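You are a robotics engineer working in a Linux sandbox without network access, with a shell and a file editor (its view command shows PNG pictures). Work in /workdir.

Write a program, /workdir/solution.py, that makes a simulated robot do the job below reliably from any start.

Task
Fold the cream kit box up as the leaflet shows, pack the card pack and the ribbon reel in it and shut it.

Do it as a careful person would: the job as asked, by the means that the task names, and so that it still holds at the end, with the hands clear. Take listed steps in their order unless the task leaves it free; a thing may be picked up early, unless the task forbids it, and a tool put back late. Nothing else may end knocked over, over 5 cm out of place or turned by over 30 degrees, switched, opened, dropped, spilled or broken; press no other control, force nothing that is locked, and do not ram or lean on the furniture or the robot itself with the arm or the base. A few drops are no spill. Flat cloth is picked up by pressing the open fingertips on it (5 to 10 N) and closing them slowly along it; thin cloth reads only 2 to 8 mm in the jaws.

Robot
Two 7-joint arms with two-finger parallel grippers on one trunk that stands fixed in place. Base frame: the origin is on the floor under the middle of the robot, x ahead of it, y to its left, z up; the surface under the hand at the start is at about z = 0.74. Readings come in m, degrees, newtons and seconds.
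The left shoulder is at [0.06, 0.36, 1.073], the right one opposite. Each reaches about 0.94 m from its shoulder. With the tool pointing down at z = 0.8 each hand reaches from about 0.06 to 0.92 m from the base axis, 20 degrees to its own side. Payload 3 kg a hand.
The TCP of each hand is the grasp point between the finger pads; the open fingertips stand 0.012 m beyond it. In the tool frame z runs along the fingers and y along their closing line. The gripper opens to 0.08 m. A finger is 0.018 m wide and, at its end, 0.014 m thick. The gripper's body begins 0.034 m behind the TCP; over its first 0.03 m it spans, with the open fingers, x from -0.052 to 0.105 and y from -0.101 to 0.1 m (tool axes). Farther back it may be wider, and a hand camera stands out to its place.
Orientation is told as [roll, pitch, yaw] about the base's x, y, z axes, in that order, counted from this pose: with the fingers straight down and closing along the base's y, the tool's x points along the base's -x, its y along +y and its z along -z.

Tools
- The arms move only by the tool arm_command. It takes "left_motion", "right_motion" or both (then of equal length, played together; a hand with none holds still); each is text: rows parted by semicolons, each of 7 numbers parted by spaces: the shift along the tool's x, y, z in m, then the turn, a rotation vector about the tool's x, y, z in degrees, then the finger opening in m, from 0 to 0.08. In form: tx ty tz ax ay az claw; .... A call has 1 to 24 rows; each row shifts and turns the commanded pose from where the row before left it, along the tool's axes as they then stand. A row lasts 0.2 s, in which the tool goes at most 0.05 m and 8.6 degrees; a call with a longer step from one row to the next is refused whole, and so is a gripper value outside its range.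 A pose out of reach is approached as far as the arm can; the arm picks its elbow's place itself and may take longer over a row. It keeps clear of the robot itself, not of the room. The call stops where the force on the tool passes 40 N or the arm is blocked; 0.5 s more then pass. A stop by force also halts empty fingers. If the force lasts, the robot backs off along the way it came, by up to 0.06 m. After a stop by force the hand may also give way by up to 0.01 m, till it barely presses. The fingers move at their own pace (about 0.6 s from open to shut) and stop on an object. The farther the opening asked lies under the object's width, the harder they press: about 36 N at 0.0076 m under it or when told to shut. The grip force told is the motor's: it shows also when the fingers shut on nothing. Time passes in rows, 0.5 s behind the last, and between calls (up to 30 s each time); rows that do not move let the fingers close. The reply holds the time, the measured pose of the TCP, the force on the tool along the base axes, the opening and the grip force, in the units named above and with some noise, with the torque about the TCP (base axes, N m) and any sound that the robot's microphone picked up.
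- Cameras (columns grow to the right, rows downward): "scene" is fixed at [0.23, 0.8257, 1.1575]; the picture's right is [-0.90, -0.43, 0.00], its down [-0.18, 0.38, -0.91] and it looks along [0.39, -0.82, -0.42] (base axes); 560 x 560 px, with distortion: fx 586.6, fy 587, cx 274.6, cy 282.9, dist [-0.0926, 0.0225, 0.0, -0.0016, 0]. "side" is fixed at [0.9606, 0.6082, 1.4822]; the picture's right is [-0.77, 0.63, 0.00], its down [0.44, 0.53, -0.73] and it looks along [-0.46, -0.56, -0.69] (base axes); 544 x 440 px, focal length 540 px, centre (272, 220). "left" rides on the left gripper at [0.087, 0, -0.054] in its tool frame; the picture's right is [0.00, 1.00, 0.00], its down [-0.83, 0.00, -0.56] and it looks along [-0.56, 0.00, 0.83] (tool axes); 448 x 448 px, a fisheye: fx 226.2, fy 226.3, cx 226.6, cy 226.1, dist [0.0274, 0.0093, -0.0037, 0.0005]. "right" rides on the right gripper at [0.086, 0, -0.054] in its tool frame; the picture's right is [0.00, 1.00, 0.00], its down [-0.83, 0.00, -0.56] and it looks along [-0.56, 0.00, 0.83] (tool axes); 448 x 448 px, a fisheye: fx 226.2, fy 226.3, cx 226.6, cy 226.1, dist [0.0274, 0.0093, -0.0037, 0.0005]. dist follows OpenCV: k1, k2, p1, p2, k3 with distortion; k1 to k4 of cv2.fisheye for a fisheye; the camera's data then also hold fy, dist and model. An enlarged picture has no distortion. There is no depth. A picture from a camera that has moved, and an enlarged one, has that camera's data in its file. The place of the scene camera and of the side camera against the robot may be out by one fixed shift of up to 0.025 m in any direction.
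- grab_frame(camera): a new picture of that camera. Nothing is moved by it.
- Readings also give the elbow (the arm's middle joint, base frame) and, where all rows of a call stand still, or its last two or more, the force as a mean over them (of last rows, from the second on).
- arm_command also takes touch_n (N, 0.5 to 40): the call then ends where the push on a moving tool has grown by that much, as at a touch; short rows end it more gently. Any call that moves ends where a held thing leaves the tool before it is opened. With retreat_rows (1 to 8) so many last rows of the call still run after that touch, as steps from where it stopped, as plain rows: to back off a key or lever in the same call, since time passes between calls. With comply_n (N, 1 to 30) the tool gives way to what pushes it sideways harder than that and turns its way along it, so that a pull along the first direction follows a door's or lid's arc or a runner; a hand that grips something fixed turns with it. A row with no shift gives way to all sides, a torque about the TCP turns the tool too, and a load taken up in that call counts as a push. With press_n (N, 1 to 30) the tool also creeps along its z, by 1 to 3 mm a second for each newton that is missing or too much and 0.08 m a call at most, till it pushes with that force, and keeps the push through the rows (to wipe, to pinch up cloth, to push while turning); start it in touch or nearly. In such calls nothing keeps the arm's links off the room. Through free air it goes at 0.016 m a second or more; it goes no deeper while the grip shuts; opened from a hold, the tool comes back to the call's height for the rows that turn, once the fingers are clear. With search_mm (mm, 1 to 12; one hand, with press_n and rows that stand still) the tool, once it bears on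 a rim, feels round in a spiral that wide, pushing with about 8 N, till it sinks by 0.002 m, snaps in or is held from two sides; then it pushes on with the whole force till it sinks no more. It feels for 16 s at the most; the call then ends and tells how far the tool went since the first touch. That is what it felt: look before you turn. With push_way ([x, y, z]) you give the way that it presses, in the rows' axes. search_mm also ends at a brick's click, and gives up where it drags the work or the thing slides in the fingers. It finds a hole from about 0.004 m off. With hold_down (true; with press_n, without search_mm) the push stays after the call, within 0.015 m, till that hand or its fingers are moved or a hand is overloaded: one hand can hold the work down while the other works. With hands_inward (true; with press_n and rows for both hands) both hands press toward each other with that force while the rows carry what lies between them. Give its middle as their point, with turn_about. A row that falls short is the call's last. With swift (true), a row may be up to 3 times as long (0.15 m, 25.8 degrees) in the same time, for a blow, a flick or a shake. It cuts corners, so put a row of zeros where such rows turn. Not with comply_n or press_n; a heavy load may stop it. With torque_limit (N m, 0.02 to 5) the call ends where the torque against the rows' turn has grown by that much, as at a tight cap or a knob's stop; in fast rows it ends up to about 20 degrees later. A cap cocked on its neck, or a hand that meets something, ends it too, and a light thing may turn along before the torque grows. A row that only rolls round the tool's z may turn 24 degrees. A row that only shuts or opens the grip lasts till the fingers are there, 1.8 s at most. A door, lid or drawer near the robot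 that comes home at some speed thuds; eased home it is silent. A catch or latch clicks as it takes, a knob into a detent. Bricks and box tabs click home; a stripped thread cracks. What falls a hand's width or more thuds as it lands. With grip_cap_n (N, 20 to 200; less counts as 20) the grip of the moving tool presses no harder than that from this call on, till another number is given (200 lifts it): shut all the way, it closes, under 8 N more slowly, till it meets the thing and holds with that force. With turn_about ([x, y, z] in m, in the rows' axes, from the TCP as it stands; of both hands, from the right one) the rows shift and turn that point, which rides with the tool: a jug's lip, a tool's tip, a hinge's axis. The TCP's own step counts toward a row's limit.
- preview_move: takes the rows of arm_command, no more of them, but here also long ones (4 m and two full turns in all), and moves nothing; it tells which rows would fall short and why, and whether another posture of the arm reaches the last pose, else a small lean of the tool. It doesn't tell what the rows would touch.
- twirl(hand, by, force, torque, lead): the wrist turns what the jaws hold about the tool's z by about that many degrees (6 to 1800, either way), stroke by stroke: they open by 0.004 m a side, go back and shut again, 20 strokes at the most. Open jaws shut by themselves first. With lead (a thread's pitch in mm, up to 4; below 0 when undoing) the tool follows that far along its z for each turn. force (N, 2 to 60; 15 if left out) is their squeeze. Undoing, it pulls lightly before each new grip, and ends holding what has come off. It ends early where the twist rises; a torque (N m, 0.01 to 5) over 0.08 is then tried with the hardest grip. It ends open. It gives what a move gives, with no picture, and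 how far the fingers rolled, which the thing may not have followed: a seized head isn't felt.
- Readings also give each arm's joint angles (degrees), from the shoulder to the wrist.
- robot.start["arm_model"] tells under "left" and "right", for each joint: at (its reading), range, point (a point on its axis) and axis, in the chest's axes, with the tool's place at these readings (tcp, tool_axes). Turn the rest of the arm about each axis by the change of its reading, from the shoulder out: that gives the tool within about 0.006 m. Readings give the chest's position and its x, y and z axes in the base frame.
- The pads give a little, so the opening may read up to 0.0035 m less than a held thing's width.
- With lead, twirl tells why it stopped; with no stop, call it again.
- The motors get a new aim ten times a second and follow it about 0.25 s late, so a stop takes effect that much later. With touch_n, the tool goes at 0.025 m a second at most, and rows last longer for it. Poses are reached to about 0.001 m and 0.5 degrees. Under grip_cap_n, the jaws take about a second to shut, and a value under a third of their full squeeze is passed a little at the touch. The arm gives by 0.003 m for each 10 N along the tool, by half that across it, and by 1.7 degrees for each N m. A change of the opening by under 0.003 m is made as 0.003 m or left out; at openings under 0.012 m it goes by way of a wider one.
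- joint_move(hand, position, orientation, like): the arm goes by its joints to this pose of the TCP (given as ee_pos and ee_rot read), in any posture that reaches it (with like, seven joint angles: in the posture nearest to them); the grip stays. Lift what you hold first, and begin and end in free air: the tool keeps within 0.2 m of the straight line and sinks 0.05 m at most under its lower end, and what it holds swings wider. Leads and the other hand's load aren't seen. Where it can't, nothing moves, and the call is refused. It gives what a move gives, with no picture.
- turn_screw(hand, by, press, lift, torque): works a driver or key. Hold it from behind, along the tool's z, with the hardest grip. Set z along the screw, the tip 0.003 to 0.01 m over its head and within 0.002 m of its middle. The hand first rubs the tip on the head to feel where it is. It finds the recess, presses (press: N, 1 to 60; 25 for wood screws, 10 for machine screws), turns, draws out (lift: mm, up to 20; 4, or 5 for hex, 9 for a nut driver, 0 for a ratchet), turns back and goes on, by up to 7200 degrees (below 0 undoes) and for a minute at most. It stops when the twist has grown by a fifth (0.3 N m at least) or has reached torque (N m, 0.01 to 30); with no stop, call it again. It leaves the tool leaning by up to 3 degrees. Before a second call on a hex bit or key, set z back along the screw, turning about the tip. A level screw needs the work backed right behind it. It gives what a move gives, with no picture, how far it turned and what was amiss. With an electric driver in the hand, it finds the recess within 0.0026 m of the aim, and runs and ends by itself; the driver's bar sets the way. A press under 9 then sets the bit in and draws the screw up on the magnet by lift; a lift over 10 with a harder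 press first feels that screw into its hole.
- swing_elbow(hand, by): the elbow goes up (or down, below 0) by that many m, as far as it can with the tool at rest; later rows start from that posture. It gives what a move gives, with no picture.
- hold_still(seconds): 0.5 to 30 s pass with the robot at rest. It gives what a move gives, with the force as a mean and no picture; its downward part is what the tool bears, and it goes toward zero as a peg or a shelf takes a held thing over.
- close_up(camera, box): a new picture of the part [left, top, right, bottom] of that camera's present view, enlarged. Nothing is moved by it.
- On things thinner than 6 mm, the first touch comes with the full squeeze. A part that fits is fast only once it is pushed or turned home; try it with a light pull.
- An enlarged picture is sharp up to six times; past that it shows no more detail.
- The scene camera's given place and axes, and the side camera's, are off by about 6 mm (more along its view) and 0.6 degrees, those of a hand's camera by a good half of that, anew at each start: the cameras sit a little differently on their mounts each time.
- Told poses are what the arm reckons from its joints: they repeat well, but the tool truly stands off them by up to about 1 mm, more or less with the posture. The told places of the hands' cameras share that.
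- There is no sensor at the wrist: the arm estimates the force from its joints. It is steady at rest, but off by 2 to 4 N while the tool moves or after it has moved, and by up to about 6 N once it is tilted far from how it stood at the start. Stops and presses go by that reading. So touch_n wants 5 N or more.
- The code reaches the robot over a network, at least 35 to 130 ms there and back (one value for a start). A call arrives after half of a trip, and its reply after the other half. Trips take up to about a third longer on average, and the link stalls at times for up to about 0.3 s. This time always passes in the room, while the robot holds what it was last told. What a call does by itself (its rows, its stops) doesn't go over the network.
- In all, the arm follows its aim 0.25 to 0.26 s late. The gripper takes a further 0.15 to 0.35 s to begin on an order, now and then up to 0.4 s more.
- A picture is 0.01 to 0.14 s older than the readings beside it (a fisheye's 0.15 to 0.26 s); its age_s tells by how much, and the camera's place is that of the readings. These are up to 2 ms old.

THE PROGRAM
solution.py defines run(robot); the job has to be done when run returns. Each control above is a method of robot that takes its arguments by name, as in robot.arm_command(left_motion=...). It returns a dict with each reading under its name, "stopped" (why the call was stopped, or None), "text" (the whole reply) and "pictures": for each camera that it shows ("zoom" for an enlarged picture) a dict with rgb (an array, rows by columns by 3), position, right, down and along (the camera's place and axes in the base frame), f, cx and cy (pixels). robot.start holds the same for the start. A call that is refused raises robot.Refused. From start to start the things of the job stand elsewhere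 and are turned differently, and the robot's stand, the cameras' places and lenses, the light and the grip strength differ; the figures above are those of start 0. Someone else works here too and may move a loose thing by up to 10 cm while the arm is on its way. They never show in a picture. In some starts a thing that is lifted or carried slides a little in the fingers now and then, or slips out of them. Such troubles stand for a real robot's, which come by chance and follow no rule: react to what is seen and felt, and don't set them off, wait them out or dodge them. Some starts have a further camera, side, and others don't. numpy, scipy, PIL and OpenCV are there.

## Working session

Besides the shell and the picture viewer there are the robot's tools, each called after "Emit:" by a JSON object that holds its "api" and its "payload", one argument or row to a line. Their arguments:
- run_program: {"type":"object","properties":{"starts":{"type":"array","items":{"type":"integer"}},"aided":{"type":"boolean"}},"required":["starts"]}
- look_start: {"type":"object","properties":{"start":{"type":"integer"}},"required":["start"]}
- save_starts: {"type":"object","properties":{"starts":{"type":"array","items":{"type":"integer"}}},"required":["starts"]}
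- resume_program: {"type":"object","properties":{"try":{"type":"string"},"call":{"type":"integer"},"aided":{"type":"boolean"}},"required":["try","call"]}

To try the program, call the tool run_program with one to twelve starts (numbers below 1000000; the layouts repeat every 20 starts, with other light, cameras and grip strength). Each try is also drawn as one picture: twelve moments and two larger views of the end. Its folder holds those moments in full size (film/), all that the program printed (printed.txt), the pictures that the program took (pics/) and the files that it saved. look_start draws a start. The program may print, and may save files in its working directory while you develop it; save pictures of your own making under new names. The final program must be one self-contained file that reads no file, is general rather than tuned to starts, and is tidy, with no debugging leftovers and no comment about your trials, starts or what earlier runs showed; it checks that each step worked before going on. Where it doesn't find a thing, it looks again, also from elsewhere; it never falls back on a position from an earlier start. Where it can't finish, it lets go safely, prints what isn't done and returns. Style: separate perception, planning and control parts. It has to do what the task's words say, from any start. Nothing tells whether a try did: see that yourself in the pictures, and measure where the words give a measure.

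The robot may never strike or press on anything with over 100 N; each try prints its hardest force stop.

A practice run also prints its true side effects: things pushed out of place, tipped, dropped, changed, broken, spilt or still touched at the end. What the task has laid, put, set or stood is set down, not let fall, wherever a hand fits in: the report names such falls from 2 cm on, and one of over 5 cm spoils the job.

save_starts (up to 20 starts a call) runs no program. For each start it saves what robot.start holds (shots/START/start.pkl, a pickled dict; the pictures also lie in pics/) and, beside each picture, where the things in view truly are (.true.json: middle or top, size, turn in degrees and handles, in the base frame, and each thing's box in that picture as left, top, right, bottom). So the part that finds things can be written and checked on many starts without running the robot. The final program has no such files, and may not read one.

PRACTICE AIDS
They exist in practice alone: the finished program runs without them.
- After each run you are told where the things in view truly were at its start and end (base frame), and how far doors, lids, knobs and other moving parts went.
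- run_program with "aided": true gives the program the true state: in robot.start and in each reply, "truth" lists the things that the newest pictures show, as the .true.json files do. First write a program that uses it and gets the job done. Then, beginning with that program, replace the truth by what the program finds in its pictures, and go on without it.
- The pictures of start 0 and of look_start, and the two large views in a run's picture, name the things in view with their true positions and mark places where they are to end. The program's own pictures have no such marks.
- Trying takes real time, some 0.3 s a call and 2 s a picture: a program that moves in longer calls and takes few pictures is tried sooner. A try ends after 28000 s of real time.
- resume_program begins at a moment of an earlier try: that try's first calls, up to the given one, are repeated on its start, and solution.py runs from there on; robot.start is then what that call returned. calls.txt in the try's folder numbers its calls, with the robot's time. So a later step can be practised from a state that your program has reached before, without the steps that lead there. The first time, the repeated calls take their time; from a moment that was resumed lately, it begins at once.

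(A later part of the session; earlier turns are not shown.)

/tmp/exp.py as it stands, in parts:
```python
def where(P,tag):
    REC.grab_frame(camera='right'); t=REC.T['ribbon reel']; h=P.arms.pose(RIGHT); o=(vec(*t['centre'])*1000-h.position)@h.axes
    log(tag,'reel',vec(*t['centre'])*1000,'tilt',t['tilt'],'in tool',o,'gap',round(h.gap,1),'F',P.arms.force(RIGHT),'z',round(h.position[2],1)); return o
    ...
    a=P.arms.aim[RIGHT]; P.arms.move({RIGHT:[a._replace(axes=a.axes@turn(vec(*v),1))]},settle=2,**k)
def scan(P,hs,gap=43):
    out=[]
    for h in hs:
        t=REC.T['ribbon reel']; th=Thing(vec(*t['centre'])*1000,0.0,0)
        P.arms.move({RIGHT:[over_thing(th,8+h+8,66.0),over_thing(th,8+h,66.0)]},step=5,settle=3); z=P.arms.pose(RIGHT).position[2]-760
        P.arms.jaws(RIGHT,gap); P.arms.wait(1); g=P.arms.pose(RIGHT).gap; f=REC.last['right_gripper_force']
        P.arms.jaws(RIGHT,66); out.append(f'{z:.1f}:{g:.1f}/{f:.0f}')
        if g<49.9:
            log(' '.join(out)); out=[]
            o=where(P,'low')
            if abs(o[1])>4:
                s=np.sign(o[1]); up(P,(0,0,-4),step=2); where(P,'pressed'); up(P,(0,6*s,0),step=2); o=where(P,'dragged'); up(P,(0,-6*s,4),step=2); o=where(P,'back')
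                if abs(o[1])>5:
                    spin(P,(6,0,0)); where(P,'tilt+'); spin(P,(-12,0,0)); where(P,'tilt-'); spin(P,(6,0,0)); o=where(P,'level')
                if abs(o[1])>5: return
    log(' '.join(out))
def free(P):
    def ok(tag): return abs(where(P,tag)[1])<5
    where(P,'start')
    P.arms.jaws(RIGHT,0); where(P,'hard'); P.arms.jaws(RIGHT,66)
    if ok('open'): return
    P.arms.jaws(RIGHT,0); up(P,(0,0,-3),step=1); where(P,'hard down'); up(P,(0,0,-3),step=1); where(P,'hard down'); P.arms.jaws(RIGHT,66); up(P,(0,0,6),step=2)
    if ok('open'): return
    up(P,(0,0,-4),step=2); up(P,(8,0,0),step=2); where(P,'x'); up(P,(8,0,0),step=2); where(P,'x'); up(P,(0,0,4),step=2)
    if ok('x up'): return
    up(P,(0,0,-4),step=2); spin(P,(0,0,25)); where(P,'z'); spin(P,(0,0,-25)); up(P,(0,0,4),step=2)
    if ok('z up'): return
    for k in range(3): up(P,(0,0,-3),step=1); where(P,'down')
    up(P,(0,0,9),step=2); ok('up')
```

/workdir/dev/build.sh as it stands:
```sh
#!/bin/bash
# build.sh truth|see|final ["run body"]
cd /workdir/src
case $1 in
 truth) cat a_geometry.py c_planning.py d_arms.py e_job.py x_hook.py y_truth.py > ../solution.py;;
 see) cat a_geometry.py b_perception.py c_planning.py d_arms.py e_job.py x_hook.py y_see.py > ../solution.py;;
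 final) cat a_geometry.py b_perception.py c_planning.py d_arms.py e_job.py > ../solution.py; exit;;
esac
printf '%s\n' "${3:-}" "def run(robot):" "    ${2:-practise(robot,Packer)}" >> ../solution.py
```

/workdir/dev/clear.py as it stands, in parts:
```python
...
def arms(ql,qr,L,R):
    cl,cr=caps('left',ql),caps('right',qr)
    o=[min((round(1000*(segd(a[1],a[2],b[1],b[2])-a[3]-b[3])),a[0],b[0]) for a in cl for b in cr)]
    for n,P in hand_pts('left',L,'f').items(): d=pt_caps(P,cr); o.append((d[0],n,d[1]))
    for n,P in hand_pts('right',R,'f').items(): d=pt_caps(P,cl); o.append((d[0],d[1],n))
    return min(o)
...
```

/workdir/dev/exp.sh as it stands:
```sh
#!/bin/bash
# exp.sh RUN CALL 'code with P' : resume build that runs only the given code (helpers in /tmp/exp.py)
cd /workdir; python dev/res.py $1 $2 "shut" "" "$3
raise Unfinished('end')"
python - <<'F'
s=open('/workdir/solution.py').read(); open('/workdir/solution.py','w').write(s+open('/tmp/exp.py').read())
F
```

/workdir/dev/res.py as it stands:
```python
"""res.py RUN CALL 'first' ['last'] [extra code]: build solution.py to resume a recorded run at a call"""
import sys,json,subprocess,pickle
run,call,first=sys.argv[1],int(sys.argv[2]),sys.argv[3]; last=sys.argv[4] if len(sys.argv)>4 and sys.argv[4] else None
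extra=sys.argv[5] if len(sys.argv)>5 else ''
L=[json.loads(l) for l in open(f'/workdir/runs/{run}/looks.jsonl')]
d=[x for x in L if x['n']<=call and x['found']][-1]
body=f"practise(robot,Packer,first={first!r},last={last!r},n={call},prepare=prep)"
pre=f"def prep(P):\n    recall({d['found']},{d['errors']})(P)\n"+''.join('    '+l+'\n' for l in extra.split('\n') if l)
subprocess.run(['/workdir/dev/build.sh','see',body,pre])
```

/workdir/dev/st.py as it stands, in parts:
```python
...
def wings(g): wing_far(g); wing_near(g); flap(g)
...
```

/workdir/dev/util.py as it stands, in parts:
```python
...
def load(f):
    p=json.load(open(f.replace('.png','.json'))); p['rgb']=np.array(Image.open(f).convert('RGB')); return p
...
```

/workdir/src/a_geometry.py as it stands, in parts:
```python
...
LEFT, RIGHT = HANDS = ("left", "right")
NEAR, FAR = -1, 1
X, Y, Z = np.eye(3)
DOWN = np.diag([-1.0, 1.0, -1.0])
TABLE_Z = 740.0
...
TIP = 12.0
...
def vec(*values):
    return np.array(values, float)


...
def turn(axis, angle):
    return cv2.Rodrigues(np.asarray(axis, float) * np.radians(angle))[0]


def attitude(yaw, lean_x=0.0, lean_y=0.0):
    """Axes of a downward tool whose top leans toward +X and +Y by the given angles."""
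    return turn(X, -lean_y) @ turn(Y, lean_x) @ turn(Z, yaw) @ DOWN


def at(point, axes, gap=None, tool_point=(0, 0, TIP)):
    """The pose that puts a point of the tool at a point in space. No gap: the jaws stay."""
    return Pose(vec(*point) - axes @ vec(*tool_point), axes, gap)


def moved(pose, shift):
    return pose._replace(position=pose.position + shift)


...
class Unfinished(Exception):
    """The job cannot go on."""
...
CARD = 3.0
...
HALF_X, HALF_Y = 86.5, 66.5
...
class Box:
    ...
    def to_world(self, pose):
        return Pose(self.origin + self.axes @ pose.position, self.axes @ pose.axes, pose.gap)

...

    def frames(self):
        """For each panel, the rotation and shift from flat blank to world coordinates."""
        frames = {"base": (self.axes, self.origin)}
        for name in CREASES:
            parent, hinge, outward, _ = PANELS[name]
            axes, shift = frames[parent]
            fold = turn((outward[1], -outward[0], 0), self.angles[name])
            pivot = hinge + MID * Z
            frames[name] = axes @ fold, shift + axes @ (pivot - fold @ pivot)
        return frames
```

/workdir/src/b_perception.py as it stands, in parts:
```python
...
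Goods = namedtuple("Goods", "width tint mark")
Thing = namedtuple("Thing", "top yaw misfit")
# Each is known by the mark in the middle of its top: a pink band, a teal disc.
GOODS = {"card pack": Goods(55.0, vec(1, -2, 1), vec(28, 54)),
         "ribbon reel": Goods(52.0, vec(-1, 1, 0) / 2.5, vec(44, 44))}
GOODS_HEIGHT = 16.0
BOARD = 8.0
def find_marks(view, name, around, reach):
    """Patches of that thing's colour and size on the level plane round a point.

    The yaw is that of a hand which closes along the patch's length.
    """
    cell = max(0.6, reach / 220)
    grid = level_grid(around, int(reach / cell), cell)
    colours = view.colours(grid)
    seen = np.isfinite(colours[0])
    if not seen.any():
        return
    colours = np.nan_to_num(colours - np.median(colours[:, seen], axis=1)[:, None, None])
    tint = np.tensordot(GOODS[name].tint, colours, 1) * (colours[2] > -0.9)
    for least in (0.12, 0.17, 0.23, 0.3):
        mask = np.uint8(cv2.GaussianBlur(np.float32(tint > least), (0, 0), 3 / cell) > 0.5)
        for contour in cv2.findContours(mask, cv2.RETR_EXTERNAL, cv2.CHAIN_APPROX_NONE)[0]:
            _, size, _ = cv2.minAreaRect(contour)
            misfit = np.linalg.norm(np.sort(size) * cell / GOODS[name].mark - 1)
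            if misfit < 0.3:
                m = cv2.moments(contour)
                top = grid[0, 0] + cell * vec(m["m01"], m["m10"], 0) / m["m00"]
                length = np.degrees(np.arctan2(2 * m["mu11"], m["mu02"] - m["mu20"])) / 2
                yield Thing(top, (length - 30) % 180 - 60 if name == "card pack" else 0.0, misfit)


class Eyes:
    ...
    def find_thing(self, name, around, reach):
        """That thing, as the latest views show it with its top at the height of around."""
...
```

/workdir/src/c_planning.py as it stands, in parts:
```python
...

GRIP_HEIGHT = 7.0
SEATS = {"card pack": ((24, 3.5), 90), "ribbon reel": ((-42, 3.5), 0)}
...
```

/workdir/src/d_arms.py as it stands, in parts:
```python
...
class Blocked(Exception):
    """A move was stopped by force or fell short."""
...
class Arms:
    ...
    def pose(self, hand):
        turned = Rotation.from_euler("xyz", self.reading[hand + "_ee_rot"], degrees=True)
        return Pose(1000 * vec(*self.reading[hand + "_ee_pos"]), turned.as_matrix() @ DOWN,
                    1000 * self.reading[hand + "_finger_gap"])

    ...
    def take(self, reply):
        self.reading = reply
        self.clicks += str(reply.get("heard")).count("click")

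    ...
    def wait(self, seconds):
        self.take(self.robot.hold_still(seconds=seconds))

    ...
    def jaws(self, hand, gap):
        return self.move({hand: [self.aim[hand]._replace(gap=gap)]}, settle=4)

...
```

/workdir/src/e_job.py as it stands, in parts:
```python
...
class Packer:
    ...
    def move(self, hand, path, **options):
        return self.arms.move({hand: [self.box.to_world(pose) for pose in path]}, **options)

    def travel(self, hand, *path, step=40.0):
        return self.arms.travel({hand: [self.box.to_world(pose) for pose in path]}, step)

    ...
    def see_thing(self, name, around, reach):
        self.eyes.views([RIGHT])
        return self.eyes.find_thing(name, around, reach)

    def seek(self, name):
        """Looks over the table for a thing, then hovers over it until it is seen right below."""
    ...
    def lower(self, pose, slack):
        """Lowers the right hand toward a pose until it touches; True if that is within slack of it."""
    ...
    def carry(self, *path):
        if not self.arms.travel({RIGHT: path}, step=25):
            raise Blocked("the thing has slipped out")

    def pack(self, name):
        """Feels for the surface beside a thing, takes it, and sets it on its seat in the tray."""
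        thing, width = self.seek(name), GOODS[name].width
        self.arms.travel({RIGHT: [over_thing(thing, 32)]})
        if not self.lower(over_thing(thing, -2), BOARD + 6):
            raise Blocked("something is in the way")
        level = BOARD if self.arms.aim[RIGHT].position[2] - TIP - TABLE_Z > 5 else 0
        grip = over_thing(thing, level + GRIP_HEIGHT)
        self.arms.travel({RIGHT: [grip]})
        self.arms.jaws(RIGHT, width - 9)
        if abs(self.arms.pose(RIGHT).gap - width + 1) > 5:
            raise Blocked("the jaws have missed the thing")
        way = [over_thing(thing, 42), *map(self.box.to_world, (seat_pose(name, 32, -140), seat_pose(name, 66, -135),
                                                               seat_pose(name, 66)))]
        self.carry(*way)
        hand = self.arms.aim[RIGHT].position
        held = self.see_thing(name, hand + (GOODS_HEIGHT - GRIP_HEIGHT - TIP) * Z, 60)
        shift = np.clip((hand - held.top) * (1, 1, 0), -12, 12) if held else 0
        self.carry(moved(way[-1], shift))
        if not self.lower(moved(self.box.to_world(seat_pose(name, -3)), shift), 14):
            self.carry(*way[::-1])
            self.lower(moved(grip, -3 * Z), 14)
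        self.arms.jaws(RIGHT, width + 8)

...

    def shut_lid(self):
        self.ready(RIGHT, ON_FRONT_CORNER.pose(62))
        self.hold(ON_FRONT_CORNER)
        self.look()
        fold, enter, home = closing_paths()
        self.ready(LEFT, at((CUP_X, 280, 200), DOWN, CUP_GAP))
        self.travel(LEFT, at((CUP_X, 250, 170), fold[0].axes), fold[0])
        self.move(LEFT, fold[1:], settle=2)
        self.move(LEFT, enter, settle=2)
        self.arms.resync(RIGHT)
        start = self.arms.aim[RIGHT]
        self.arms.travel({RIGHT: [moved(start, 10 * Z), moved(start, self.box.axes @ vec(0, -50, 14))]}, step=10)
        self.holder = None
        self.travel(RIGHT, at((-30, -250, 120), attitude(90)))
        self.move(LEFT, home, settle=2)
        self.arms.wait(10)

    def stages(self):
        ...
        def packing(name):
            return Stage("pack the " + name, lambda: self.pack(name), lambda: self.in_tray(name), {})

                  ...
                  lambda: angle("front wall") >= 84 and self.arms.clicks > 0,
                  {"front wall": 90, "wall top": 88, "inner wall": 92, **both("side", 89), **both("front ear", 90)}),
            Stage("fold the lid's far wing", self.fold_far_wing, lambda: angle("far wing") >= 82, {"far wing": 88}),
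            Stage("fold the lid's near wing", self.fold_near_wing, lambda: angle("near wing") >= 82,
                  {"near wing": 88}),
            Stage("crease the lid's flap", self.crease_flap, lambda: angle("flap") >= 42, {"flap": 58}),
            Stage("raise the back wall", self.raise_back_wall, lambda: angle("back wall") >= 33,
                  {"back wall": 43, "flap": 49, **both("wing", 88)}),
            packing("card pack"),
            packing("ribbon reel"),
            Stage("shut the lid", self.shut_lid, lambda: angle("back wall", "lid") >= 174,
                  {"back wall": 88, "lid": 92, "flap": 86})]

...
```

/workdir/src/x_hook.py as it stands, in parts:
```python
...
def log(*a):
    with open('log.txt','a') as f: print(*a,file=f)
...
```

```bash
cd /workdir; cat runs/077_start3/log.txt | cut -c1-200
```

```text
start reel [ 383. -168.  756.] tilt 0 in tool [-0.2  7.9  7.9] gap 65.6 F [ 0.1 -0.8 -0.7] z 763.9
hard reel [ 383. -175.  756.] tilt 0 in tool [-0.1  1.   7.9] gap 47.9 F [ 0.1 -0.9 -0.7] z 763.9
open reel [ 383. -166.  757.] tilt 3 in tool [-0.1  9.9  6.9] gap 66.0 F [ 0.1 -0.7 -0.5] z 763.9
hard down reel [ 384. -175.  757.] tilt 3 in tool [-0.8  0.7  6.6] gap 47.6 F [-1.5 -2.2  6.9] z 763.6
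hard down reel [ 384. -174.  757.] tilt 2 in tool [-0.5  1.1  6.4] gap 47.6 F [-1.9 -3.2 14.9] z 763.4
open reel [ 383. -166.  758.] tilt 4 in tool [-0.2  9.8  5.7] gap 65.6 F [-0.2  0.   0.6] z 763.7
x reel [ 391. -165.  757.] tilt 3 in tool [-0.2 10.   6.5] gap 65.6 F [-5.8 -0.4 10.7] z 763.4
x reel [ 399. -166.  757.] tilt 3 in tool [-0.9  9.1  6.3] gap 65.6 F [-4.7 -0.3 11.2] z 763.2
x up reel [ 399. -166.  758.] tilt 4 in tool [-0.4  9.9  5.8] gap 65.6 F [-0.5  0.7  0.8] z 763.8
z reel [ 404. -166.  757.] tilt 3 in tool [-0.6  9.2  6.3] gap 65.6 F [-2.4 -0.6 11. ] z 763.2
z up reel [ 399. -166.  758.] tilt 4 in tool [0.  9.5 5.9] gap 65.6 F [1.7 0.3 0.4] z 763.9
down reel [ 400. -166.  757.] tilt 3 in tool [-0.6  9.2  6.6] gap 65.6 F [ 0.  -0.1  7.6] z 763.5
down reel [ 400. -166.  757.] tilt 3 in tool [-0.4  9.2  6.4] gap 65.6 F [ 0.3 -0.3 12.2] z 763.3
down reel [ 401. -166.  757.] tilt 3 in tool [-0.8  9.2  6. ] gap 65.6 F [-2.1 -0.4 19.8] z 762.8
up reel [ 400. -166.  758.] tilt 4 in tool [-1.   9.8  5.6] gap 65.6 F [ 1.1 -0.2  0.8] z 763.6
FAIL #498 Unfinished('end') ['prep:1755'] 
   (467.1,116.8,5.0) FW=90 WT=79 IW=100 BW=42 nbe=86 nw=88 ffe=90 fbe=86 fw=89 
   [4.1, -18.0, -2.1, 155.9, -1.0, 42.2, -61.9] [32.4, 18.9, -2.1, 155.9, 7.2, 4.9, 23.2] [-2.3, -1.3, -0.2] [1.1, -0.2, 0.8]
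```

```bash
cd /workdir; python - <<'F'
s=open('/tmp/exp.py').read()
a=s.index('def scan'); b=s.index('def free')
s=s[:a]+'''def scan(P,hs,gap=43,lean=0):
    out=[]; t=REC.T['ribbon reel']; th=Thing(vec(*t['centre'])*1000,0.0,0); gs=[]
    for h in hs:
        po=lambda z: at((*th.top[:2],TABLE_Z+z),attitude(0,lean),66.0)
        P.arms.move({RIGHT:[po(8+h+8),po(8+h)]},step=5,settle=3); z=P.arms.pose(RIGHT).position[2]-760
        P.arms.jaws(RIGHT,gap); P.arms.wait(1); g=P.arms.pose(RIGHT).gap; f=REC.last['right_gripper_force']
        P.arms.jaws(RIGHT,66); out.append(f'{z:.1f}:{g:.1f}/{f:.0f}'); gs.append(g)
        if len(gs)>1 and g<np.median(gs)-0.25 or len(gs)%15==0:
            log(' '.join(out)); out=[]
            o=where(P,'low')
            if abs(o[1])>4: raise Unfinished('stuck')
    log(' '.join(out))
'''
open('/tmp/exp.py','w').write(s)
F
dev/exp.sh 068_start3 462 'scan(P,np.arange(3.6,12.5,0.17),49)'
```

```text
(no output)
```

Emit:
{"api": "resume_program", "payload": {
  "try": "068_start3",
  "call": 462,
  "aided": true
}}

```text
start 3: the program ran to its end; ended at 1052 s after 64 calls; force stops 0; side effects: kitbox ribbon is still touched; picture: runs/078_start3/film.png
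truly, at the start (base frame, m): cream kit box middle [0.403, 0.16, 0.741], turned -19.0 degrees; card pack middle [0.512, -0.161, 0.756], turned 100.0 degrees; cream kit box inside top [0.404, 0.161, 0.743], turned -19.0 degrees; ribbon reel middle [0.383, -0.176, 0.756], turned 97.0 degrees; goods board middle [0.443, -0.169, 0.744], turned 97.0 degrees; cream kit box right back ear middle [0.541, 0.21, 0.741], turned to 0.0 degrees (shut 90.0, open 0.0); cream kit box right lid wing middle [0.56, 0.3, 0.741], turned to 0.0 degrees (shut 90.0, open 0.0); leaflet middle [0.76, 0.166, 0.873], turned -82.0 degrees; cream kit box back wall middle [0.434, 0.248, 0.741], turned to -0.0 degrees (shut 90.0, open 0.0); cream kit box right side middle [0.51, 0.122, 0.741], turned to -0.0 degrees (shut 90.0, open 0.0); cream kit box lid middle [0.463, 0.331, 0.741], turned to -0.0 degrees (shut 90.0, open 0.0); cream kit box right front ear middle [0.48, 0.035, 0.741], turned to -0.0 degrees (shut 90.0, open 0.0); cream kit box lid flap middle [0.491, 0.41, 0.741], turned to 0.0 degrees (shut 90.0, open 0.0); cream kit box inner wall middle [0.353, 0.016, 0.741], turned to -0.0 degrees (shut 90.0, open 0.0); cream kit box left back ear middle [0.327, 0.284, 0.741], turned to 0.0 degrees (shut 90.0, open 0.0); cream kit box left lid wing middle [0.368, 0.367, 0.741], turned to 0.0 degrees (shut 90.0, open 0.0)
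truly, at the end (base frame, m): cream kit box middle [0.467, 0.117, 0.741], turned 5.0 degrees; card pack middle [0.49, 0.12, 0.751], turned -175.0 degrees; cream kit box inside top [0.467, 0.119, 0.743], turned 5.0 degrees; ribbon reel middle [0.383, -0.184, 0.757], turned 97.0 degrees; goods board middle [0.443, -0.169, 0.744], turned 97.0 degrees; cream kit box lid flap middle [0.448, 0.33, 0.874], turned to -0.1 degrees (shut 90.0, open 0.0); cream kit box lid middle [0.454, 0.268, 0.818], turned to -0.0 degrees (shut 90.0, open 0.0); cream kit box right lid wing middle [0.537, 0.265, 0.835], turned to 88.8 degrees (shut 90.0, open 0.0); cream kit box left lid wing middle [0.373, 0.25, 0.835], turned to 88.3 degrees (shut 90.0, open 0.0); cream kit box front wall middle [0.473, 0.05, 0.768], turned to 89.6 degrees (shut 90.0, open 0.0); cream kit box back wall middle [0.46, 0.203, 0.759], turned to 42.0 degrees (shut 90.0, open 0.0); cream kit box wall top middle [0.473, 0.054, 0.795], turned to 79.0 degrees (shut 90.0, open 0.0); cream kit box inner wall middle [0.473, 0.057, 0.77], turned to 100.1 degrees (shut 90.0, open 0.0); cream kit box right back ear middle [0.519, 0.187, 0.769], turned to 85.5 degrees (shut 90.0, open 0.0); cream kit box left back ear middle [0.404, 0.177, 0.769], turned to 86.2 degrees (shut 90.0, open 0.0); cream kit box right front ear middle [0.531, 0.059, 0.769], turned to 89.6 degrees (shut 90.0, open 0.0)
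truly, parts that move: cream kit box right back ear turns from 90 (shut) to 0 (open) degrees: 0 at the start, 0 to 85.5 on the way, 85.5 at the end; cream kit box right lid wing turns from 90 (shut) to 0 (open) degrees: 0 at the start, 0 to 88.8 on the way, 88.8 at the end; cream kit box back wall turns from 90 (shut) to 0 (open) degrees: -0 at the start, -0 to 42 on the way, 42 at the end; cream kit box right side turns from 90 (shut) to 0 (open) degrees: -0 at the start, -0 to -0 on the way, -0 at the end; cream kit box lid turns from 90 (shut) to 0 (open) degrees: -0 at the start, -0 to -0 on the way, -0 at the end; cream kit box right front ear turns from 90 (shut) to 0 (open) degrees: -0 at the start, -0 to 89.6 on the way, 89.6 at the end; cream kit box lid flap turns from 90 (shut) to 0 (open) degrees: 0 at the start, -0.1 to 0 on the way, -0.1 at the end; cream kit box inner wall turns from 90 (shut) to 0 (open) degrees: -0 at the start, -0 to 100.1 on the way, 100.1 at the end
```

```bash
cd /workdir; cat runs/078_start3/log.txt | cut -c1-400
```

```text
3.7:50.7/19 3.5:50.7/18 3.7:50.7/18 4.1:50.7/8 4.2:50.7/7 4.8:50.7/4 4.6:50.7/7 5.0:50.7/8 5.1:50.7/4 5.3:50.7/8 5.4:50.7/4 5.6:50.7/7 6.2:50.7/4 5.9:50.7/8 6.3:50.7/4
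low reel [ 383. -184.  757.] tilt 3 in tool [-0.1 -8.1  9.2] gap 65.6 F [ 0.3 -0.1  0.6] z 766.2
FAIL #525 Unfinished('stuck') ['prep:1754', 'scan:1775'] 
   (467.1,116.8,5.0) FW=90 WT=79 IW=100 BW=42 nbe=86 nw=88 ffe=90 fbe=86 fw=89 
   [4.1, -17.9, -2.1, 155.8, -1.0, 42.2, -61.9] [35.3, 17.5, -2.8, 158.2, 11.4, 4.5, 21.2] [-3.1, -1.6, -0.1] [0.3, -0.1, 0.6]
```

```bash
cd /workdir; ls runs/078_start3/pics runs/078_start3/film; python - <<'F'
import cv2,glob
f=sorted(glob.glob('/workdir/runs/078_start3/pics/*right.png'))[-1]
im=cv2.imread(f); cv2.imwrite('/tmp/a.png',cv2.resize(im[120:380,90:370],None,fx=3.5,fy=3.5,interpolation=cv2.INTER_CUBIC))
F
```

```text
runs/078_start3/film:
00_938s.png
01_938s.png
02_988s.png
03_988s.png
04_988s.png
05_1041s.png
06_1041s.png
07_1052s.png
08_1052s.png
09_1052s.png
10_1052s.png
11_1052s.png

runs/078_start3/pics:
519_right.json
519_right.png
520_left.json
520_left.png
521_right.json
521_right.png
584_right.json
584_right.png
585_scene.json
585_scene.png
```

View /tmp/a.png

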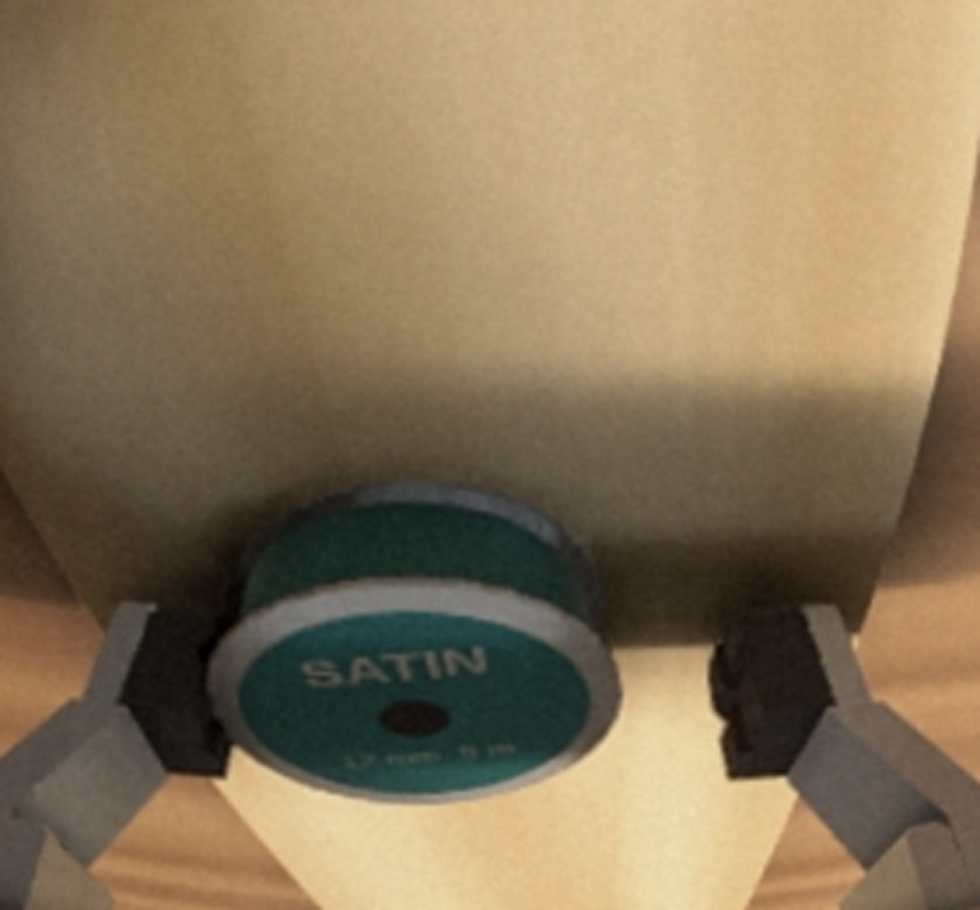

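```bash
cd /workdir; dev/exp.sh 068_start3 462 'scan(P,np.arange(3.0,13,0.14),45,8)'
```

```text
(no output)
```

Emit:
{"api": "resume_program", "payload": {
  "try": "068_start3",
  "call": 462,
  "aided": true
}}

```text
start 3: the program ran to its end; ended at 1480 s after 295 calls; force stops 0; side effects: none; picture: runs/079_start3/film.png
truly, at the start (base frame, m): cream kit box middle [0.403, 0.16, 0.741], turned -19.0 degrees; card pack middle [0.512, -0.161, 0.756], turned 100.0 degrees; cream kit box inside top [0.404, 0.161, 0.743], turned -19.0 degrees; ribbon reel middle [0.383, -0.176, 0.756], turned 97.0 degrees; goods board middle [0.443, -0.169, 0.744], turned 97.0 degrees; cream kit box right back ear middle [0.541, 0.21, 0.741], turned to 0.0 degrees (shut 90.0, open 0.0); cream kit box right lid wing middle [0.56, 0.3, 0.741], turned to 0.0 degrees (shut 90.0, open 0.0); leaflet middle [0.76, 0.166, 0.873], turned -82.0 degrees; cream kit box back wall middle [0.434, 0.248, 0.741], turned to -0.0 degrees (shut 90.0, open 0.0); cream kit box right side middle [0.51, 0.122, 0.741], turned to -0.0 degrees (shut 90.0, open 0.0); cream kit box lid middle [0.463, 0.331, 0.741], turned to -0.0 degrees (shut 90.0, open 0.0); cream kit box right front ear middle [0.48, 0.035, 0.741], turned to -0.0 degrees (shut 90.0, open 0.0); cream kit box lid flap middle [0.491, 0.41, 0.741], turned to 0.0 degrees (shut 90.0, open 0.0); cream kit box inner wall middle [0.353, 0.016, 0.741], turned to -0.0 degrees (shut 90.0, open 0.0); cream kit box left back ear middle [0.327, 0.284, 0.741], turned to 0.0 degrees (shut 90.0, open 0.0); cream kit box left lid wing middle [0.368, 0.367, 0.741], turned to 0.0 degrees (shut 90.0, open 0.0)
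truly, at the end (base frame, m): cream kit box middle [0.467, 0.117, 0.741], turned 5.0 degrees; card pack middle [0.49, 0.12, 0.751], turned -175.0 degrees; cream kit box inside top [0.467, 0.119, 0.743], turned 5.0 degrees; ribbon reel middle [0.383, -0.176, 0.756], turned 99.0 degrees; goods board middle [0.443, -0.169, 0.744], turned 97.0 degrees; cream kit box lid flap middle [0.448, 0.33, 0.874], turned to -0.1 degrees (shut 90.0, open 0.0); cream kit box lid middle [0.454, 0.268, 0.818], turned to -0.0 degrees (shut 90.0, open 0.0); cream kit box right lid wing middle [0.537, 0.265, 0.835], turned to 88.8 degrees (shut 90.0, open 0.0); cream kit box left lid wing middle [0.373, 0.25, 0.835], turned to 88.3 degrees (shut 90.0, open 0.0); cream kit box front wall middle [0.473, 0.05, 0.768], turned to 89.6 degrees (shut 90.0, open 0.0); cream kit box back wall middle [0.46, 0.203, 0.759], turned to 42.0 degrees (shut 90.0, open 0.0); cream kit box wall top middle [0.473, 0.054, 0.795], turned to 79.0 degrees (shut 90.0, open 0.0); cream kit box inner wall middle [0.473, 0.057, 0.77], turned to 100.1 degrees (shut 90.0, open 0.0); cream kit box right back ear middle [0.519, 0.187, 0.769], turned to 85.5 degrees (shut 90.0, open 0.0); cream kit box left back ear middle [0.404, 0.177, 0.769], turned to 86.2 degrees (shut 90.0, open 0.0); cream kit box right front ear middle [0.531, 0.059, 0.769], turned to 89.6 degrees (shut 90.0, open 0.0)
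truly, parts that move: cream kit box right back ear turns from 90 (shut) to 0 (open) degrees: 0 at the start, 0 to 85.5 on the way, 85.5 at the end; cream kit box right lid wing turns from 90 (shut) to 0 (open) degrees: 0 at the start, 0 to 88.8 on the way, 88.8 at the end; cream kit box back wall turns from 90 (shut) to 0 (open) degrees: -0 at the start, -0 to 42 on the way, 42 at the end; cream kit box right side turns from 90 (shut) to 0 (open) degrees: -0 at the start, -0 to -0 on the way, -0 at the end; cream kit box lid turns from 90 (shut) to 0 (open) degrees: -0 at the start, -0 to -0 on the way, -0 at the end; cream kit box right front ear turns from 90 (shut) to 0 (open) degrees: -0 at the start, -0 to 89.6 on the way, 89.6 at the end; cream kit box lid flap turns from 90 (shut) to 0 (open) degrees: 0 at the start, -0.1 to 0 on the way, -0.1 at the end; cream kit box inner wall turns from 90 (shut) to 0 (open) degrees: -0 at the start, -0 to 100.1 on the way, 100.1 at the end
```

```bash
cd /workdir; cat runs/079_start3/log.txt | cut -c1-400
```

```text
2.9:50.3/24 2.4:50.3/23 2.6:50.3/23 2.8:50.3/24 2.4:50.3/24 3.2:50.7/24 2.7:50.3/23 2.9:50.7/24 2.7:50.7/24 2.8:50.3/24 2.9:50.7/23 2.8:50.7/24 2.6:50.3/23 3.2:50.7/24 3.2:50.3/23
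low reel [ 383. -176.  756.] tilt 0 in tool [ 0.5 -0.1  6.8] gap 66.3 F [ 1.6 -0.5  0.1] z 762.7
2.8:50.3/23 2.7:50.3/23 3.0:50.7/24 2.5:50.3/23 3.2:50.3/23 2.7:50.3/24 3.1:50.7/24 2.7:50.3/23 2.3:50.3/24 2.6:50.3/23 3.3:50.7/24 3.0:50.3/23 2.5:50.3/24 2.9:50.3/24 2.8:50.3/24
low reel [ 383. -177.  756.] tilt 0 in tool [ 0.8 -0.6  7. ] gap 66.3 F [ 0.2 -0.6  0.6] z 762.8
2.7:50.3/24 2.3:50.3/23 2.8:50.3/24 2.9:50.7/24 3.0:50.7/24 2.8:50.7/24 2.7:50.7/23 2.6:50.3/24 2.9:50.7/24 2.7:50.3/24 2.9:50.3/24 3.0:50.7/24 3.2:50.7/24 2.6:50.3/24 2.8:50.3/24
low reel [ 383. -176.  756.] tilt 0 in tool [0.8 0.5 7. ] gap 66.3 F [ 1.6 -1.3 -1.3] z 762.8
2.7:50.3/24 3.0:50.7/24 2.5:50.3/23 2.9:50.7/24 2.8:50.3/24 3.3:50.7/24 3.2:50.3/23 3.2:50.7/24 3.1:50.3/23 2.6:50.3/24 3.4:50.7/24 3.0:50.3/23 3.2:50.7/24 3.3:50.7/24 2.9:50.3/24
low reel [ 383. -176.  756.] tilt 0 in tool [ 0.5 -0.2  7. ] gap 66.3 F [ 0.4 -1.9  0.1] z 762.9
3.0:50.7/23 2.8:50.3/24 3.2:50.7/24 3.0:50.3/22 2.8:50.3/24 3.3:50.7/24 2.8:50.3/24 3.3:50.7/24 2.8:50.3/23 3.0:50.3/24 2.8:50.3/24 2.9:50.3/23
FAIL #756 Unfinished('end') ['prep:1755'] 
   (467.1,116.8,5.0) FW=90 WT=79 IW=100 BW=42 nbe=86 nw=88 ffe=90 fbe=86 fw=89 
   [4.1, -17.9, -2.1, 155.8, -1.0, 42.2, -61.9] [34.3, 18.2, -2.9, 153.5, 18.7, 16.0, 13.2] [-2.0, -0.9, -0.2] [1.3, -1.2, 0.3]
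```

```bash
cd /workdir; python - <<'F'
import pickle,numpy as np
np.set_printoptions(precision=2,suppress=True)
for n,name,kw,r,ang,box in pickle.load(open('/workdir/runs/079_start3/rec.pkl','rb'))[-22:-6]:
    if 'right_ee_pos' in r: print(n,name,np.array(r['right_ee_pos'])*1000,r['right_ee_rot'],r['right_ft_force'],np.array([[float(v) for v in x.split()] for x in kw.get('right_motion','0 0 0 0 0 0 0').split(';')]).sum(0)[:3]*1000)
F
```

```text
736 arm_command [ 384.4 -176.2  762.8] [0.2, 7.7, 0.1] [0.6, -1.6, 0.5] [0. 0. 0.]
737 arm_command [ 385.  -176.   763.3] [0.2, 7.7, 0.1] [-0.1, -0.3, -0.6] [ 0.02  0.   -0.14]
738 arm_command [ 385.  -176.   763.3] [0.2, 7.7, 0.1] [-0.1, -0.3, -0.6] [0. 0. 0.]
739 hold_still [ 385.  -176.   763.3] [0.2, 7.7, 0.1] [-0.2, -0.4, -0.6] [0. 0. 0.]
740 arm_command [ 385.  -176.   763.3] [0.2, 7.7, 0.1] [-0.1, -0.4, -0.7] [0. 0. 0.]
741 arm_command [ 384.8 -176.   762.8] [0.2, 7.7, 0.1] [1.3, -2.1, -0.2] [ 0.02  0.   -0.14]
742 arm_command [ 384.8 -176.   762.8] [0.2, 7.7, 0.1] [1.3, -2.2, 0.0] [0. 0. 0.]
743 hold_still [ 384.8 -176.   762.8] [0.2, 7.7, 0.1] [1.3, -2.0, -0.2] [0. 0. 0.]
744 arm_command [ 384.8 -176.   762.8] [0.2, 7.7, 0.1] [1.3, -2.1, -0.2] [0. 0. 0.]
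745 arm_command [ 384.7 -176.1  763. ] [0.2, 7.7, 0.1] [0.4, -1.0, 0.4] [ 0.02  0.   -0.14]
746 arm_command [ 384.7 -176.1  763. ] [0.2, 7.7, 0.1] [0.5, -1.0, 0.4] [0. 0. 0.]
747 hold_still [ 384.7 -176.1  763. ] [0.2, 7.7, 0.1] [0.5, -1.0, 0.3] [0. 0. 0.]
748 arm_command [ 384.7 -176.1  763. ] [0.2, 7.7, 0.1] [0.4, -1.0, 0.4] [0. 0. 0.]
749 arm_command [ 384.6 -176.2  762.8] [0.1, 7.7, 0.1] [1.1, -0.6, 1.2] [ 0.02  0.   -0.14]
750 arm_command [ 384.7 -176.1  762.8] [0.2, 7.7, 0.1] [1.0, -0.6, 1.3] [0. 0. 0.]
751 hold_still [ 384.7 -176.1  762.8] [0.2, 7.7, 0.1] [1.1, -0.6, 1.3] [0. 0. 0.]
```

```bash
cd /workdir; dev/exp.sh 068_start3 462 'scan(P,np.arange(3.4,13,0.2),45,8)'
```

```text
(no output)
```

Emit:
{"api": "resume_program", "payload": {
  "try": "068_start3",
  "call": 462,
  "aided": true
}}

```text
start 3: the program ran to its end; ended at 1301 s after 203 calls; force stops 0; side effects: none; picture: runs/080_start3/film.png
truly, at the start (base frame, m): cream kit box middle [0.403, 0.16, 0.741], turned -19.0 degrees; card pack middle [0.512, -0.161, 0.756], turned 100.0 degrees; cream kit box inside top [0.404, 0.161, 0.743], turned -19.0 degrees; ribbon reel middle [0.383, -0.176, 0.756], turned 97.0 degrees; goods board middle [0.443, -0.169, 0.744], turned 97.0 degrees; cream kit box right back ear middle [0.541, 0.21, 0.741], turned to 0.0 degrees (shut 90.0, open 0.0); cream kit box right lid wing middle [0.56, 0.3, 0.741], turned to 0.0 degrees (shut 90.0, open 0.0); leaflet middle [0.76, 0.166, 0.873], turned -82.0 degrees; cream kit box back wall middle [0.434, 0.248, 0.741], turned to -0.0 degrees (shut 90.0, open 0.0); cream kit box right side middle [0.51, 0.122, 0.741], turned to -0.0 degrees (shut 90.0, open 0.0); cream kit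 box lid middle [0.463, 0.331, 0.741], turned to -0.0 degrees (shut 90.0, open 0.0); cream kit box right front ear middle [0.48, 0.035, 0.741], turned to -0.0 degrees (shut 90.0, open 0.0); cream kit box lid flap middle [0.491, 0.41, 0.741], turned to 0.0 degrees (shut 90.0, open 0.0); cream kit box inner wall middle [0.353, 0.016, 0.741], turned to -0.0 degrees (shut 90.0, open 0.0); cream kit box left back ear middle [0.327, 0.284, 0.741], turned to 0.0 degrees (shut 90.0, open 0.0); cream kit box left lid wing middle [0.368, 0.367, 0.741], turned to 0.0 degrees (shut 90.0, open 0.0)
truly, at the end (base frame, m): cream kit box middle [0.467, 0.117, 0.741], turned 5.0 degrees; card pack middle [0.49, 0.12, 0.751], turned -175.0 degrees; cream kit box inside top [0.467, 0.119, 0.743], turned 5.0 degrees; ribbon reel middle [0.384, -0.177, 0.756], turned 99.0 degrees; goods board middle [0.443, -0.169, 0.744], turned 97.0 degrees; cream kit box lid flap middle [0.448, 0.33, 0.874], turned to -0.1 degrees (shut 90.0, open 0.0); cream kit box lid middle [0.454, 0.268, 0.818], turned to -0.0 degrees (shut 90.0, open 0.0); cream kit box right lid wing middle [0.537, 0.265, 0.835], turned to 88.8 degrees (shut 90.0, open 0.0); cream kit box left lid wing middle [0.373, 0.25, 0.835], turned to 88.3 degrees (shut 90.0, open 0.0); cream kit box front wall middle [0.473, 0.05, 0.768], turned to 89.6 degrees (shut 90.0, open 0.0); cream kit box wall top middle [0.473, 0.054, 0.795], turned to 79.0 degrees (shut 90.0, open 0.0); cream kit box back wall middle [0.46, 0.203, 0.759], turned to 42.0 degrees (shut 90.0, open 0.0); cream kit box inner wall middle [0.473, 0.057, 0.77], turned to 100.1 degrees (shut 90.0, open 0.0); cream kit box right back ear middle [0.519, 0.187, 0.769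], turned to 85.5 degrees (shut 90.0, open 0.0); cream kit box left back ear middle [0.404, 0.177, 0.769], turned to 86.2 degrees (shut 90.0, open 0.0); cream kit box right front ear middle [0.531, 0.059, 0.769], turned to 89.6 degrees (shut 90.0, open 0.0)
truly, parts that move: cream kit box right back ear turns from 90 (shut) to 0 (open) degrees: 0 at the start, 0 to 85.5 on the way, 85.5 at the end; cream kit box right lid wing turns from 90 (shut) to 0 (open) degrees: 0 at the start, 0 to 88.8 on the way, 88.8 at the end; cream kit box back wall turns from 90 (shut) to 0 (open) degrees: -0 at the start, -0 to 42 on the way, 42 at the end; cream kit box right side turns from 90 (shut) to 0 (open) degrees: -0 at the start, -0 to -0 on the way, -0 at the end; cream kit box lid turns from 90 (shut) to 0 (open) degrees: -0 at the start, -0 to -0 on the way, -0 at the end; cream kit box right front ear turns from 90 (shut) to 0 (open) degrees: -0 at the start, -0 to 89.6 on the way, 89.6 at the end; cream kit box lid flap turns from 90 (shut) to 0 (open) degrees: 0 at the start, -0.1 to 0 on the way, -0.1 at the end; cream kit box inner wall turns from 90 (shut) to 0 (open) degrees: -0 at the start, -0 to 100.1 on the way, 100.1 at the end
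```

```bash
cd /workdir; cat runs/080_start3/log.txt | cut -c1-400
```

```text
3.2:50.7/24 3.4:50.7/24 3.8:50.7/23 4.2:50.7/24 3.9:50.7/24 4.5:50.7/25 4.7:50.3/23
low reel [ 383. -176.  756.] tilt 0 in tool [ 0.8 -0.3  8.9] gap 66.3 F [ 0.6 -0.9  0.8] z 764.7
4.6:50.3/24
low reel [ 383. -176.  756.] tilt 0 in tool [0.8 0.1 8.8] gap 66.3 F [ 1.3 -0.5  1.1] z 764.6
5.2:50.3/24
low reel [ 383. -176.  756.] tilt 0 in tool [ 0.6 -0.1  9.3] gap 66.3 F [ 0.2 -1.1  0.9] z 765.1
5.1:50.3/24
low reel [ 383. -176.  756.] tilt 0 in tool [ 1.2 -0.5  9.2] gap 66.3 F [-0.9 -0.3  1. ] z 765.0
5.6:50.3/24
low reel [ 383. -176.  756.] tilt 0 in tool [ 0.9 -0.6  9.8] gap 66.3 F [ 1.8 -0.2  1.4] z 765.6
5.4:50.3/23 5.6:50.3/23 6.2:50.3/24 6.0:50.3/23
low reel [ 383. -176.  756.] tilt 0 in tool [ 0.  -0.4 10.1] gap 66.3 F [ 0.5 -1.8  0.6] z 766.0
6.0:50.3/24 7.0:50.3/23 6.7:50.3/23 6.5:50.3/24 6.7:50.3/23 7.2:50.3/24 7.4:50.3/24 7.5:50.3/24 8.1:50.3/24 8.1:50.3/24 8.5:50.3/23 8.5:50.3/24 8.6:50.3/24 9.2:50.7/24 8.8:50.3/22
low reel [ 384. -176.  756.] tilt 0 in tool [ 0.  -0.2 12.9] gap 66.3 F [ 0.8 -1.4  0.7] z 768.8
9.6:50.7/24 9.5:50.7/23 9.9:50.7/24 9.4:50.7/24 10.1:50.7/24 10.1:50.7/24 11.0:50.3/23 10.9:50.3/23 11.2:50.3/24 11.5:50.3/23 11.4:50.3/23 11.0:50.3/23 12.2:50.3/24 12.2:50.3/24 12.2:50.3/23
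low reel [ 384. -176.  756.] tilt 0 in tool [-0.4  0.4 16.3] gap 66.3 F [ 1.2 -1.7 -1.5] z 772.2
12.2:50.3/24 12.3:50.3/24 12.6:50.3/24
FAIL #664 Unfinished('end') ['prep:1755'] 
   (467.1,116.8,5.0) FW=90 WT=79 IW=100 BW=42 nbe=86 nw=88 ffe=90 fbe=86 fw=89 
   [4.1, -17.9, -2.1, 155.8, -1.0, 42.2, -61.9] [33.5, 16.2, -2.6, 154.0, 17.1, 17.1, 14.2] [-2.3, -0.7, -0.7] [0.5, -0.4, 0.7]
```

```bash
cd /workdir; python - <<'F'
p='src/c_planning.py'; s=open(p).read()
a=s.index('GRIP_HEIGHT = 7.0')
s=s[:a]+'''GRIP_HEIGHT = 8.5
SEATS = {PACK: (vec(24, 3.5), 90), REEL: (vec(-45, 3.5), 0)}


def gripping(yaw):
    """The pads lean, so that the reel's thin flange lies across their grooves and cannot lodge in one."""
    return turn(Z, yaw) @ attitude(0, 8)


def over_thing(thing, height, gap=None):
    """The hand over a thing, its fingertips at this height above the table."""
    return at((*thing.top[:2], TABLE_Z + height), gripping(thing.yaw), gap)


def seat_pose(name, height, y=None):
    """The hand with a thing's bottom at this height over its seat in the tray, or before it at y."""
    (x, own_y), yaw = SEATS[name]
    return at((x, own_y if y is None else y, CARD + GRIP_HEIGHT + height), gripping(yaw))


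def carrying_paths(name, inside):
    """The paths to where the grip is checked, and on to just above the seat; over the front wall if need be."""
    if inside:
        return [], [seat_pose(name, 28)]
    return [seat_pose(name, 32, -140)], [seat_pose(name, 66, -135), seat_pose(name, 66), seat_pose(name, 28)]
'''
open(p,'w').write(s)

p='src/a_geometry.py'; s=open(p).read()
s=s.replace('''NEAR, FAR = -1, 1
''','''NEAR, FAR = -1, 1
PACK, REEL = "card pack", "ribbon reel"
''')
s=s.replace('''    def frames(self):''','''    def covers(self, point):
        """Whether a point of the world lies over the base."""
        return np.all(np.abs((point - self.origin) @ self.axes)[:2] < (HALF_X, HALF_Y))

    def frames(self):''')
open(p,'w').write(s)

p='src/b_perception.py'; s=open(p).read()
s=s.replace('''GOODS = {"card pack": Goods(55.0, vec(1, -2, 1), vec(28, 54)),
         "ribbon reel": Goods(52.0, vec(-1, 1, 0) / 2.5, vec(44, 44))}''','''GOODS = {PACK: Goods(55.0, vec(1, -2, 1), vec(28, 54)), REEL: Goods(52.0, vec(-1, 1, 0) / 2.5, vec(44, 44))}''')
s=s.replace('if name == "card pack" else 0.0','if name == PACK else 0.0')
open(p,'w').write(s)

p='src/e_job.py'; s=open(p).read()
a=s.index('    def pack(self, name):'); b=s.index('    def shut_lid')
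s=s[:a]+'''    def take(self, name, thing):
        """Feels for the surface beside a thing and closes the jaws on it; gives the pose of the grip."""
        self.arms.travel({RIGHT: [over_thing(thing, 32)]})
        if not self.lower(over_thing(thing, -2), BOARD + 7):
            raise Blocked("something is in the way")
        level = BOARD if self.arms.aim[RIGHT].position[2] - TIP - TABLE_Z > 5.5 else 0
        grip = over_thing(thing, GRIP_HEIGHT + (CARD if self.box.covers(thing.top) else level))
        self.arms.travel({RIGHT: [grip]})
        self.arms.jaws(RIGHT, GOODS[name].width - 8)
        if abs(self.arms.pose(RIGHT).gap - GOODS[name].width + 1) > 5:
            raise Blocked("the jaws have missed the thing")
        return grip

    def grip_error(self, name):
        """The level shift that puts the held thing's middle where the fingertips are."""
        hand = self.arms.aim[RIGHT]
        tips = hand.position + TIP * hand.axes[:, 2]
        held = self.see_thing(name, tips + (GOODS_HEIGHT - GRIP_HEIGHT) * Z, 60)
        return np.clip((tips - held.top) * (1, 1, 0), -12, 12) if held else np.zeros(3)

    def pack(self, name):
        """Sets a thing on its seat in the tray; puts it back if something is in the way there."""
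        thing = self.seek(name)
        if name == REEL and self.attempt in (2, 3):
            thing = thing._replace(yaw=90.0)
        grip = self.take(name, thing)
        near, onward = carrying_paths(name, self.box.covers(thing.top))
        near = [over_thing(thing, 42), *map(self.box.to_world, near)]
        self.carry(*near)
        shift = self.grip_error(name)
        *onward, seat = (moved(self.box.to_world(pose), shift) for pose in onward + [seat_pose(name, -3)])
        self.carry(*onward)
        if not self.lower(seat, 14):
            self.carry(*(near + onward)[::-1])
            self.lower(moved(grip, -3 * Z), 14)
        self.arms.jaws(RIGHT, GOODS[name].width + 8)

    def in_tray(self, name):
        """Whether a thing lies near its seat, where it is clear of the lid's flap and wings."""
        seat = self.box.origin + self.box.axes @ vec(*SEATS[name][0], CARD + GOODS_HEIGHT)
        thing = self.eyes.find_thing(name, seat, 70)
        return thing is not None and np.linalg.norm(thing.top - seat) < 12

'''+s[b:]
s=s.replace('''            packing("card pack"),
            packing("ribbon reel"),''','''            packing(PACK),
            packing(REEL),''')
open(p,'w').write(s)
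F
grep -h " r70 " runs/06[2-8]*/log.txt | cut -c1-120; dev/build.sh see
```

```text
  #483 card r70 [507.7 121.  759. ] yaw93 m0.02 err[-2.3 -0.   0. ] -0 tilt0
  #501 ribb r70 [444.  118.8 759. ] yaw0 m0.13 err[-1.  -0.2  0. ] -21 tilt0
  #503 card r70 [513.5  97.7 759. ] yaw94 m0.03 err[-0.5 -0.3  0. ] -1 tilt0
  #525 ribb r70 [447.1  93.5 759. ] yaw0 m0.11 err[0.1 0.5 0. ] -13 tilt0
  #416 card r70 [521.8 122.5 759. ] yaw92 m0.03 err[-0.2  1.5  0. ] 0 tilt0
  #434 ribb r70 [450.9 120.5 759. ] yaw0 m0.11 err[ 0.9 -1.5  0. ] 26 tilt0
  #470 card r70 [453.4 118.8 759. ] yaw89 m0.01 err[ 0.4 -1.2  0. ] -0 tilt0
  #489 ribb r70 [386.  119.2 759. ] yaw0 m0.09 err[ 0.  -0.8  0. ] -10 tilt0
  #422 card r70 [565.   84.5 759. ] yaw93 m0.03 err[-1.  -1.5  0. ] 2 tilt0
  #446 ribb r70 [500.1  86.4 759. ] yaw0 m0.10 err[0.1 0.4 0. ] 5 tilt0
  #431 card r70 [510.5 134.1 759. ] yaw92 m0.01 err[-1.5  0.1  0. ] -1 tilt0
  #452 ribb r70 [443.8 132.  759. ] yaw0 m0.12 err[-2.2 -0.   0. ] 22 tilt0
  #468 card r70 [479.   95.3 759. ] yaw92 m0.01 err[ 0.  -0.7  0. ] 1 tilt0
  #487 ribb r70 [411.4  94.4 759. ] yaw0 m0.12 err[0.4 0.4 0. ] -12 tilt0
  #458 card r70 [489.8 119.9 759. ] yaw96 m0.05 err[-0.2 -0.1  0. ] 1 tilt0
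  #492 ribb r70 [478.1 172.1 759. ] yaw0 m0.17 err[ -15.9  164.1 -146. ] 71 tilt3
  #505 ribb r70 [477.8 172.5 759. ] yaw0 m0.20 err[ -16.2  165.5 -147. ] 71 tilt3
  #518 ribb r70 [477.7 171.6 759. ] yaw0 m0.15 err[ -16.3  164.6 -145. ] 70 tilt3
  #530 ribb r70 [476.7 171.8 759. ] yaw0 m0.18 err[ -17.3  164.8 -146. ] 70 tilt3
  #445 card r70 [507.7  97.5 759. ] yaw93 m0.03 err[-1.3  0.5  0. ] 0 tilt0
  #466 ribb r70 [443.4  96.  759. ] yaw0 m0.12 err[0.4 1.  0. ] -30 tilt0
```

```bash
cd /workdir; sed -i 's/REEL: (vec(-45, 3.5), 0)/REEL: (vec(-43, 3.5), 0)/' src/c_planning.py; grep -n "pack the card" runs/068_start3/log.txt; python dev/res.py 068_start3 436 'card pack' '' 'old=dict(SEATS); SEATS[PACK]=(vec(16,-8),80); P.pack(PACK); P.park(); SEATS.update(old); P.inspect({})
P.carry_out(P.stages()[11]); SEATS[REEL]=(vec(-43,-8),0); P.pack(REEL); P.park(); SEATS.update(old); P.inspect({}); P.attempt=2; P.pack(REEL); P.park(); P.inspect({})'
```

```text
38:== #436 t=892 pack the card pack
```

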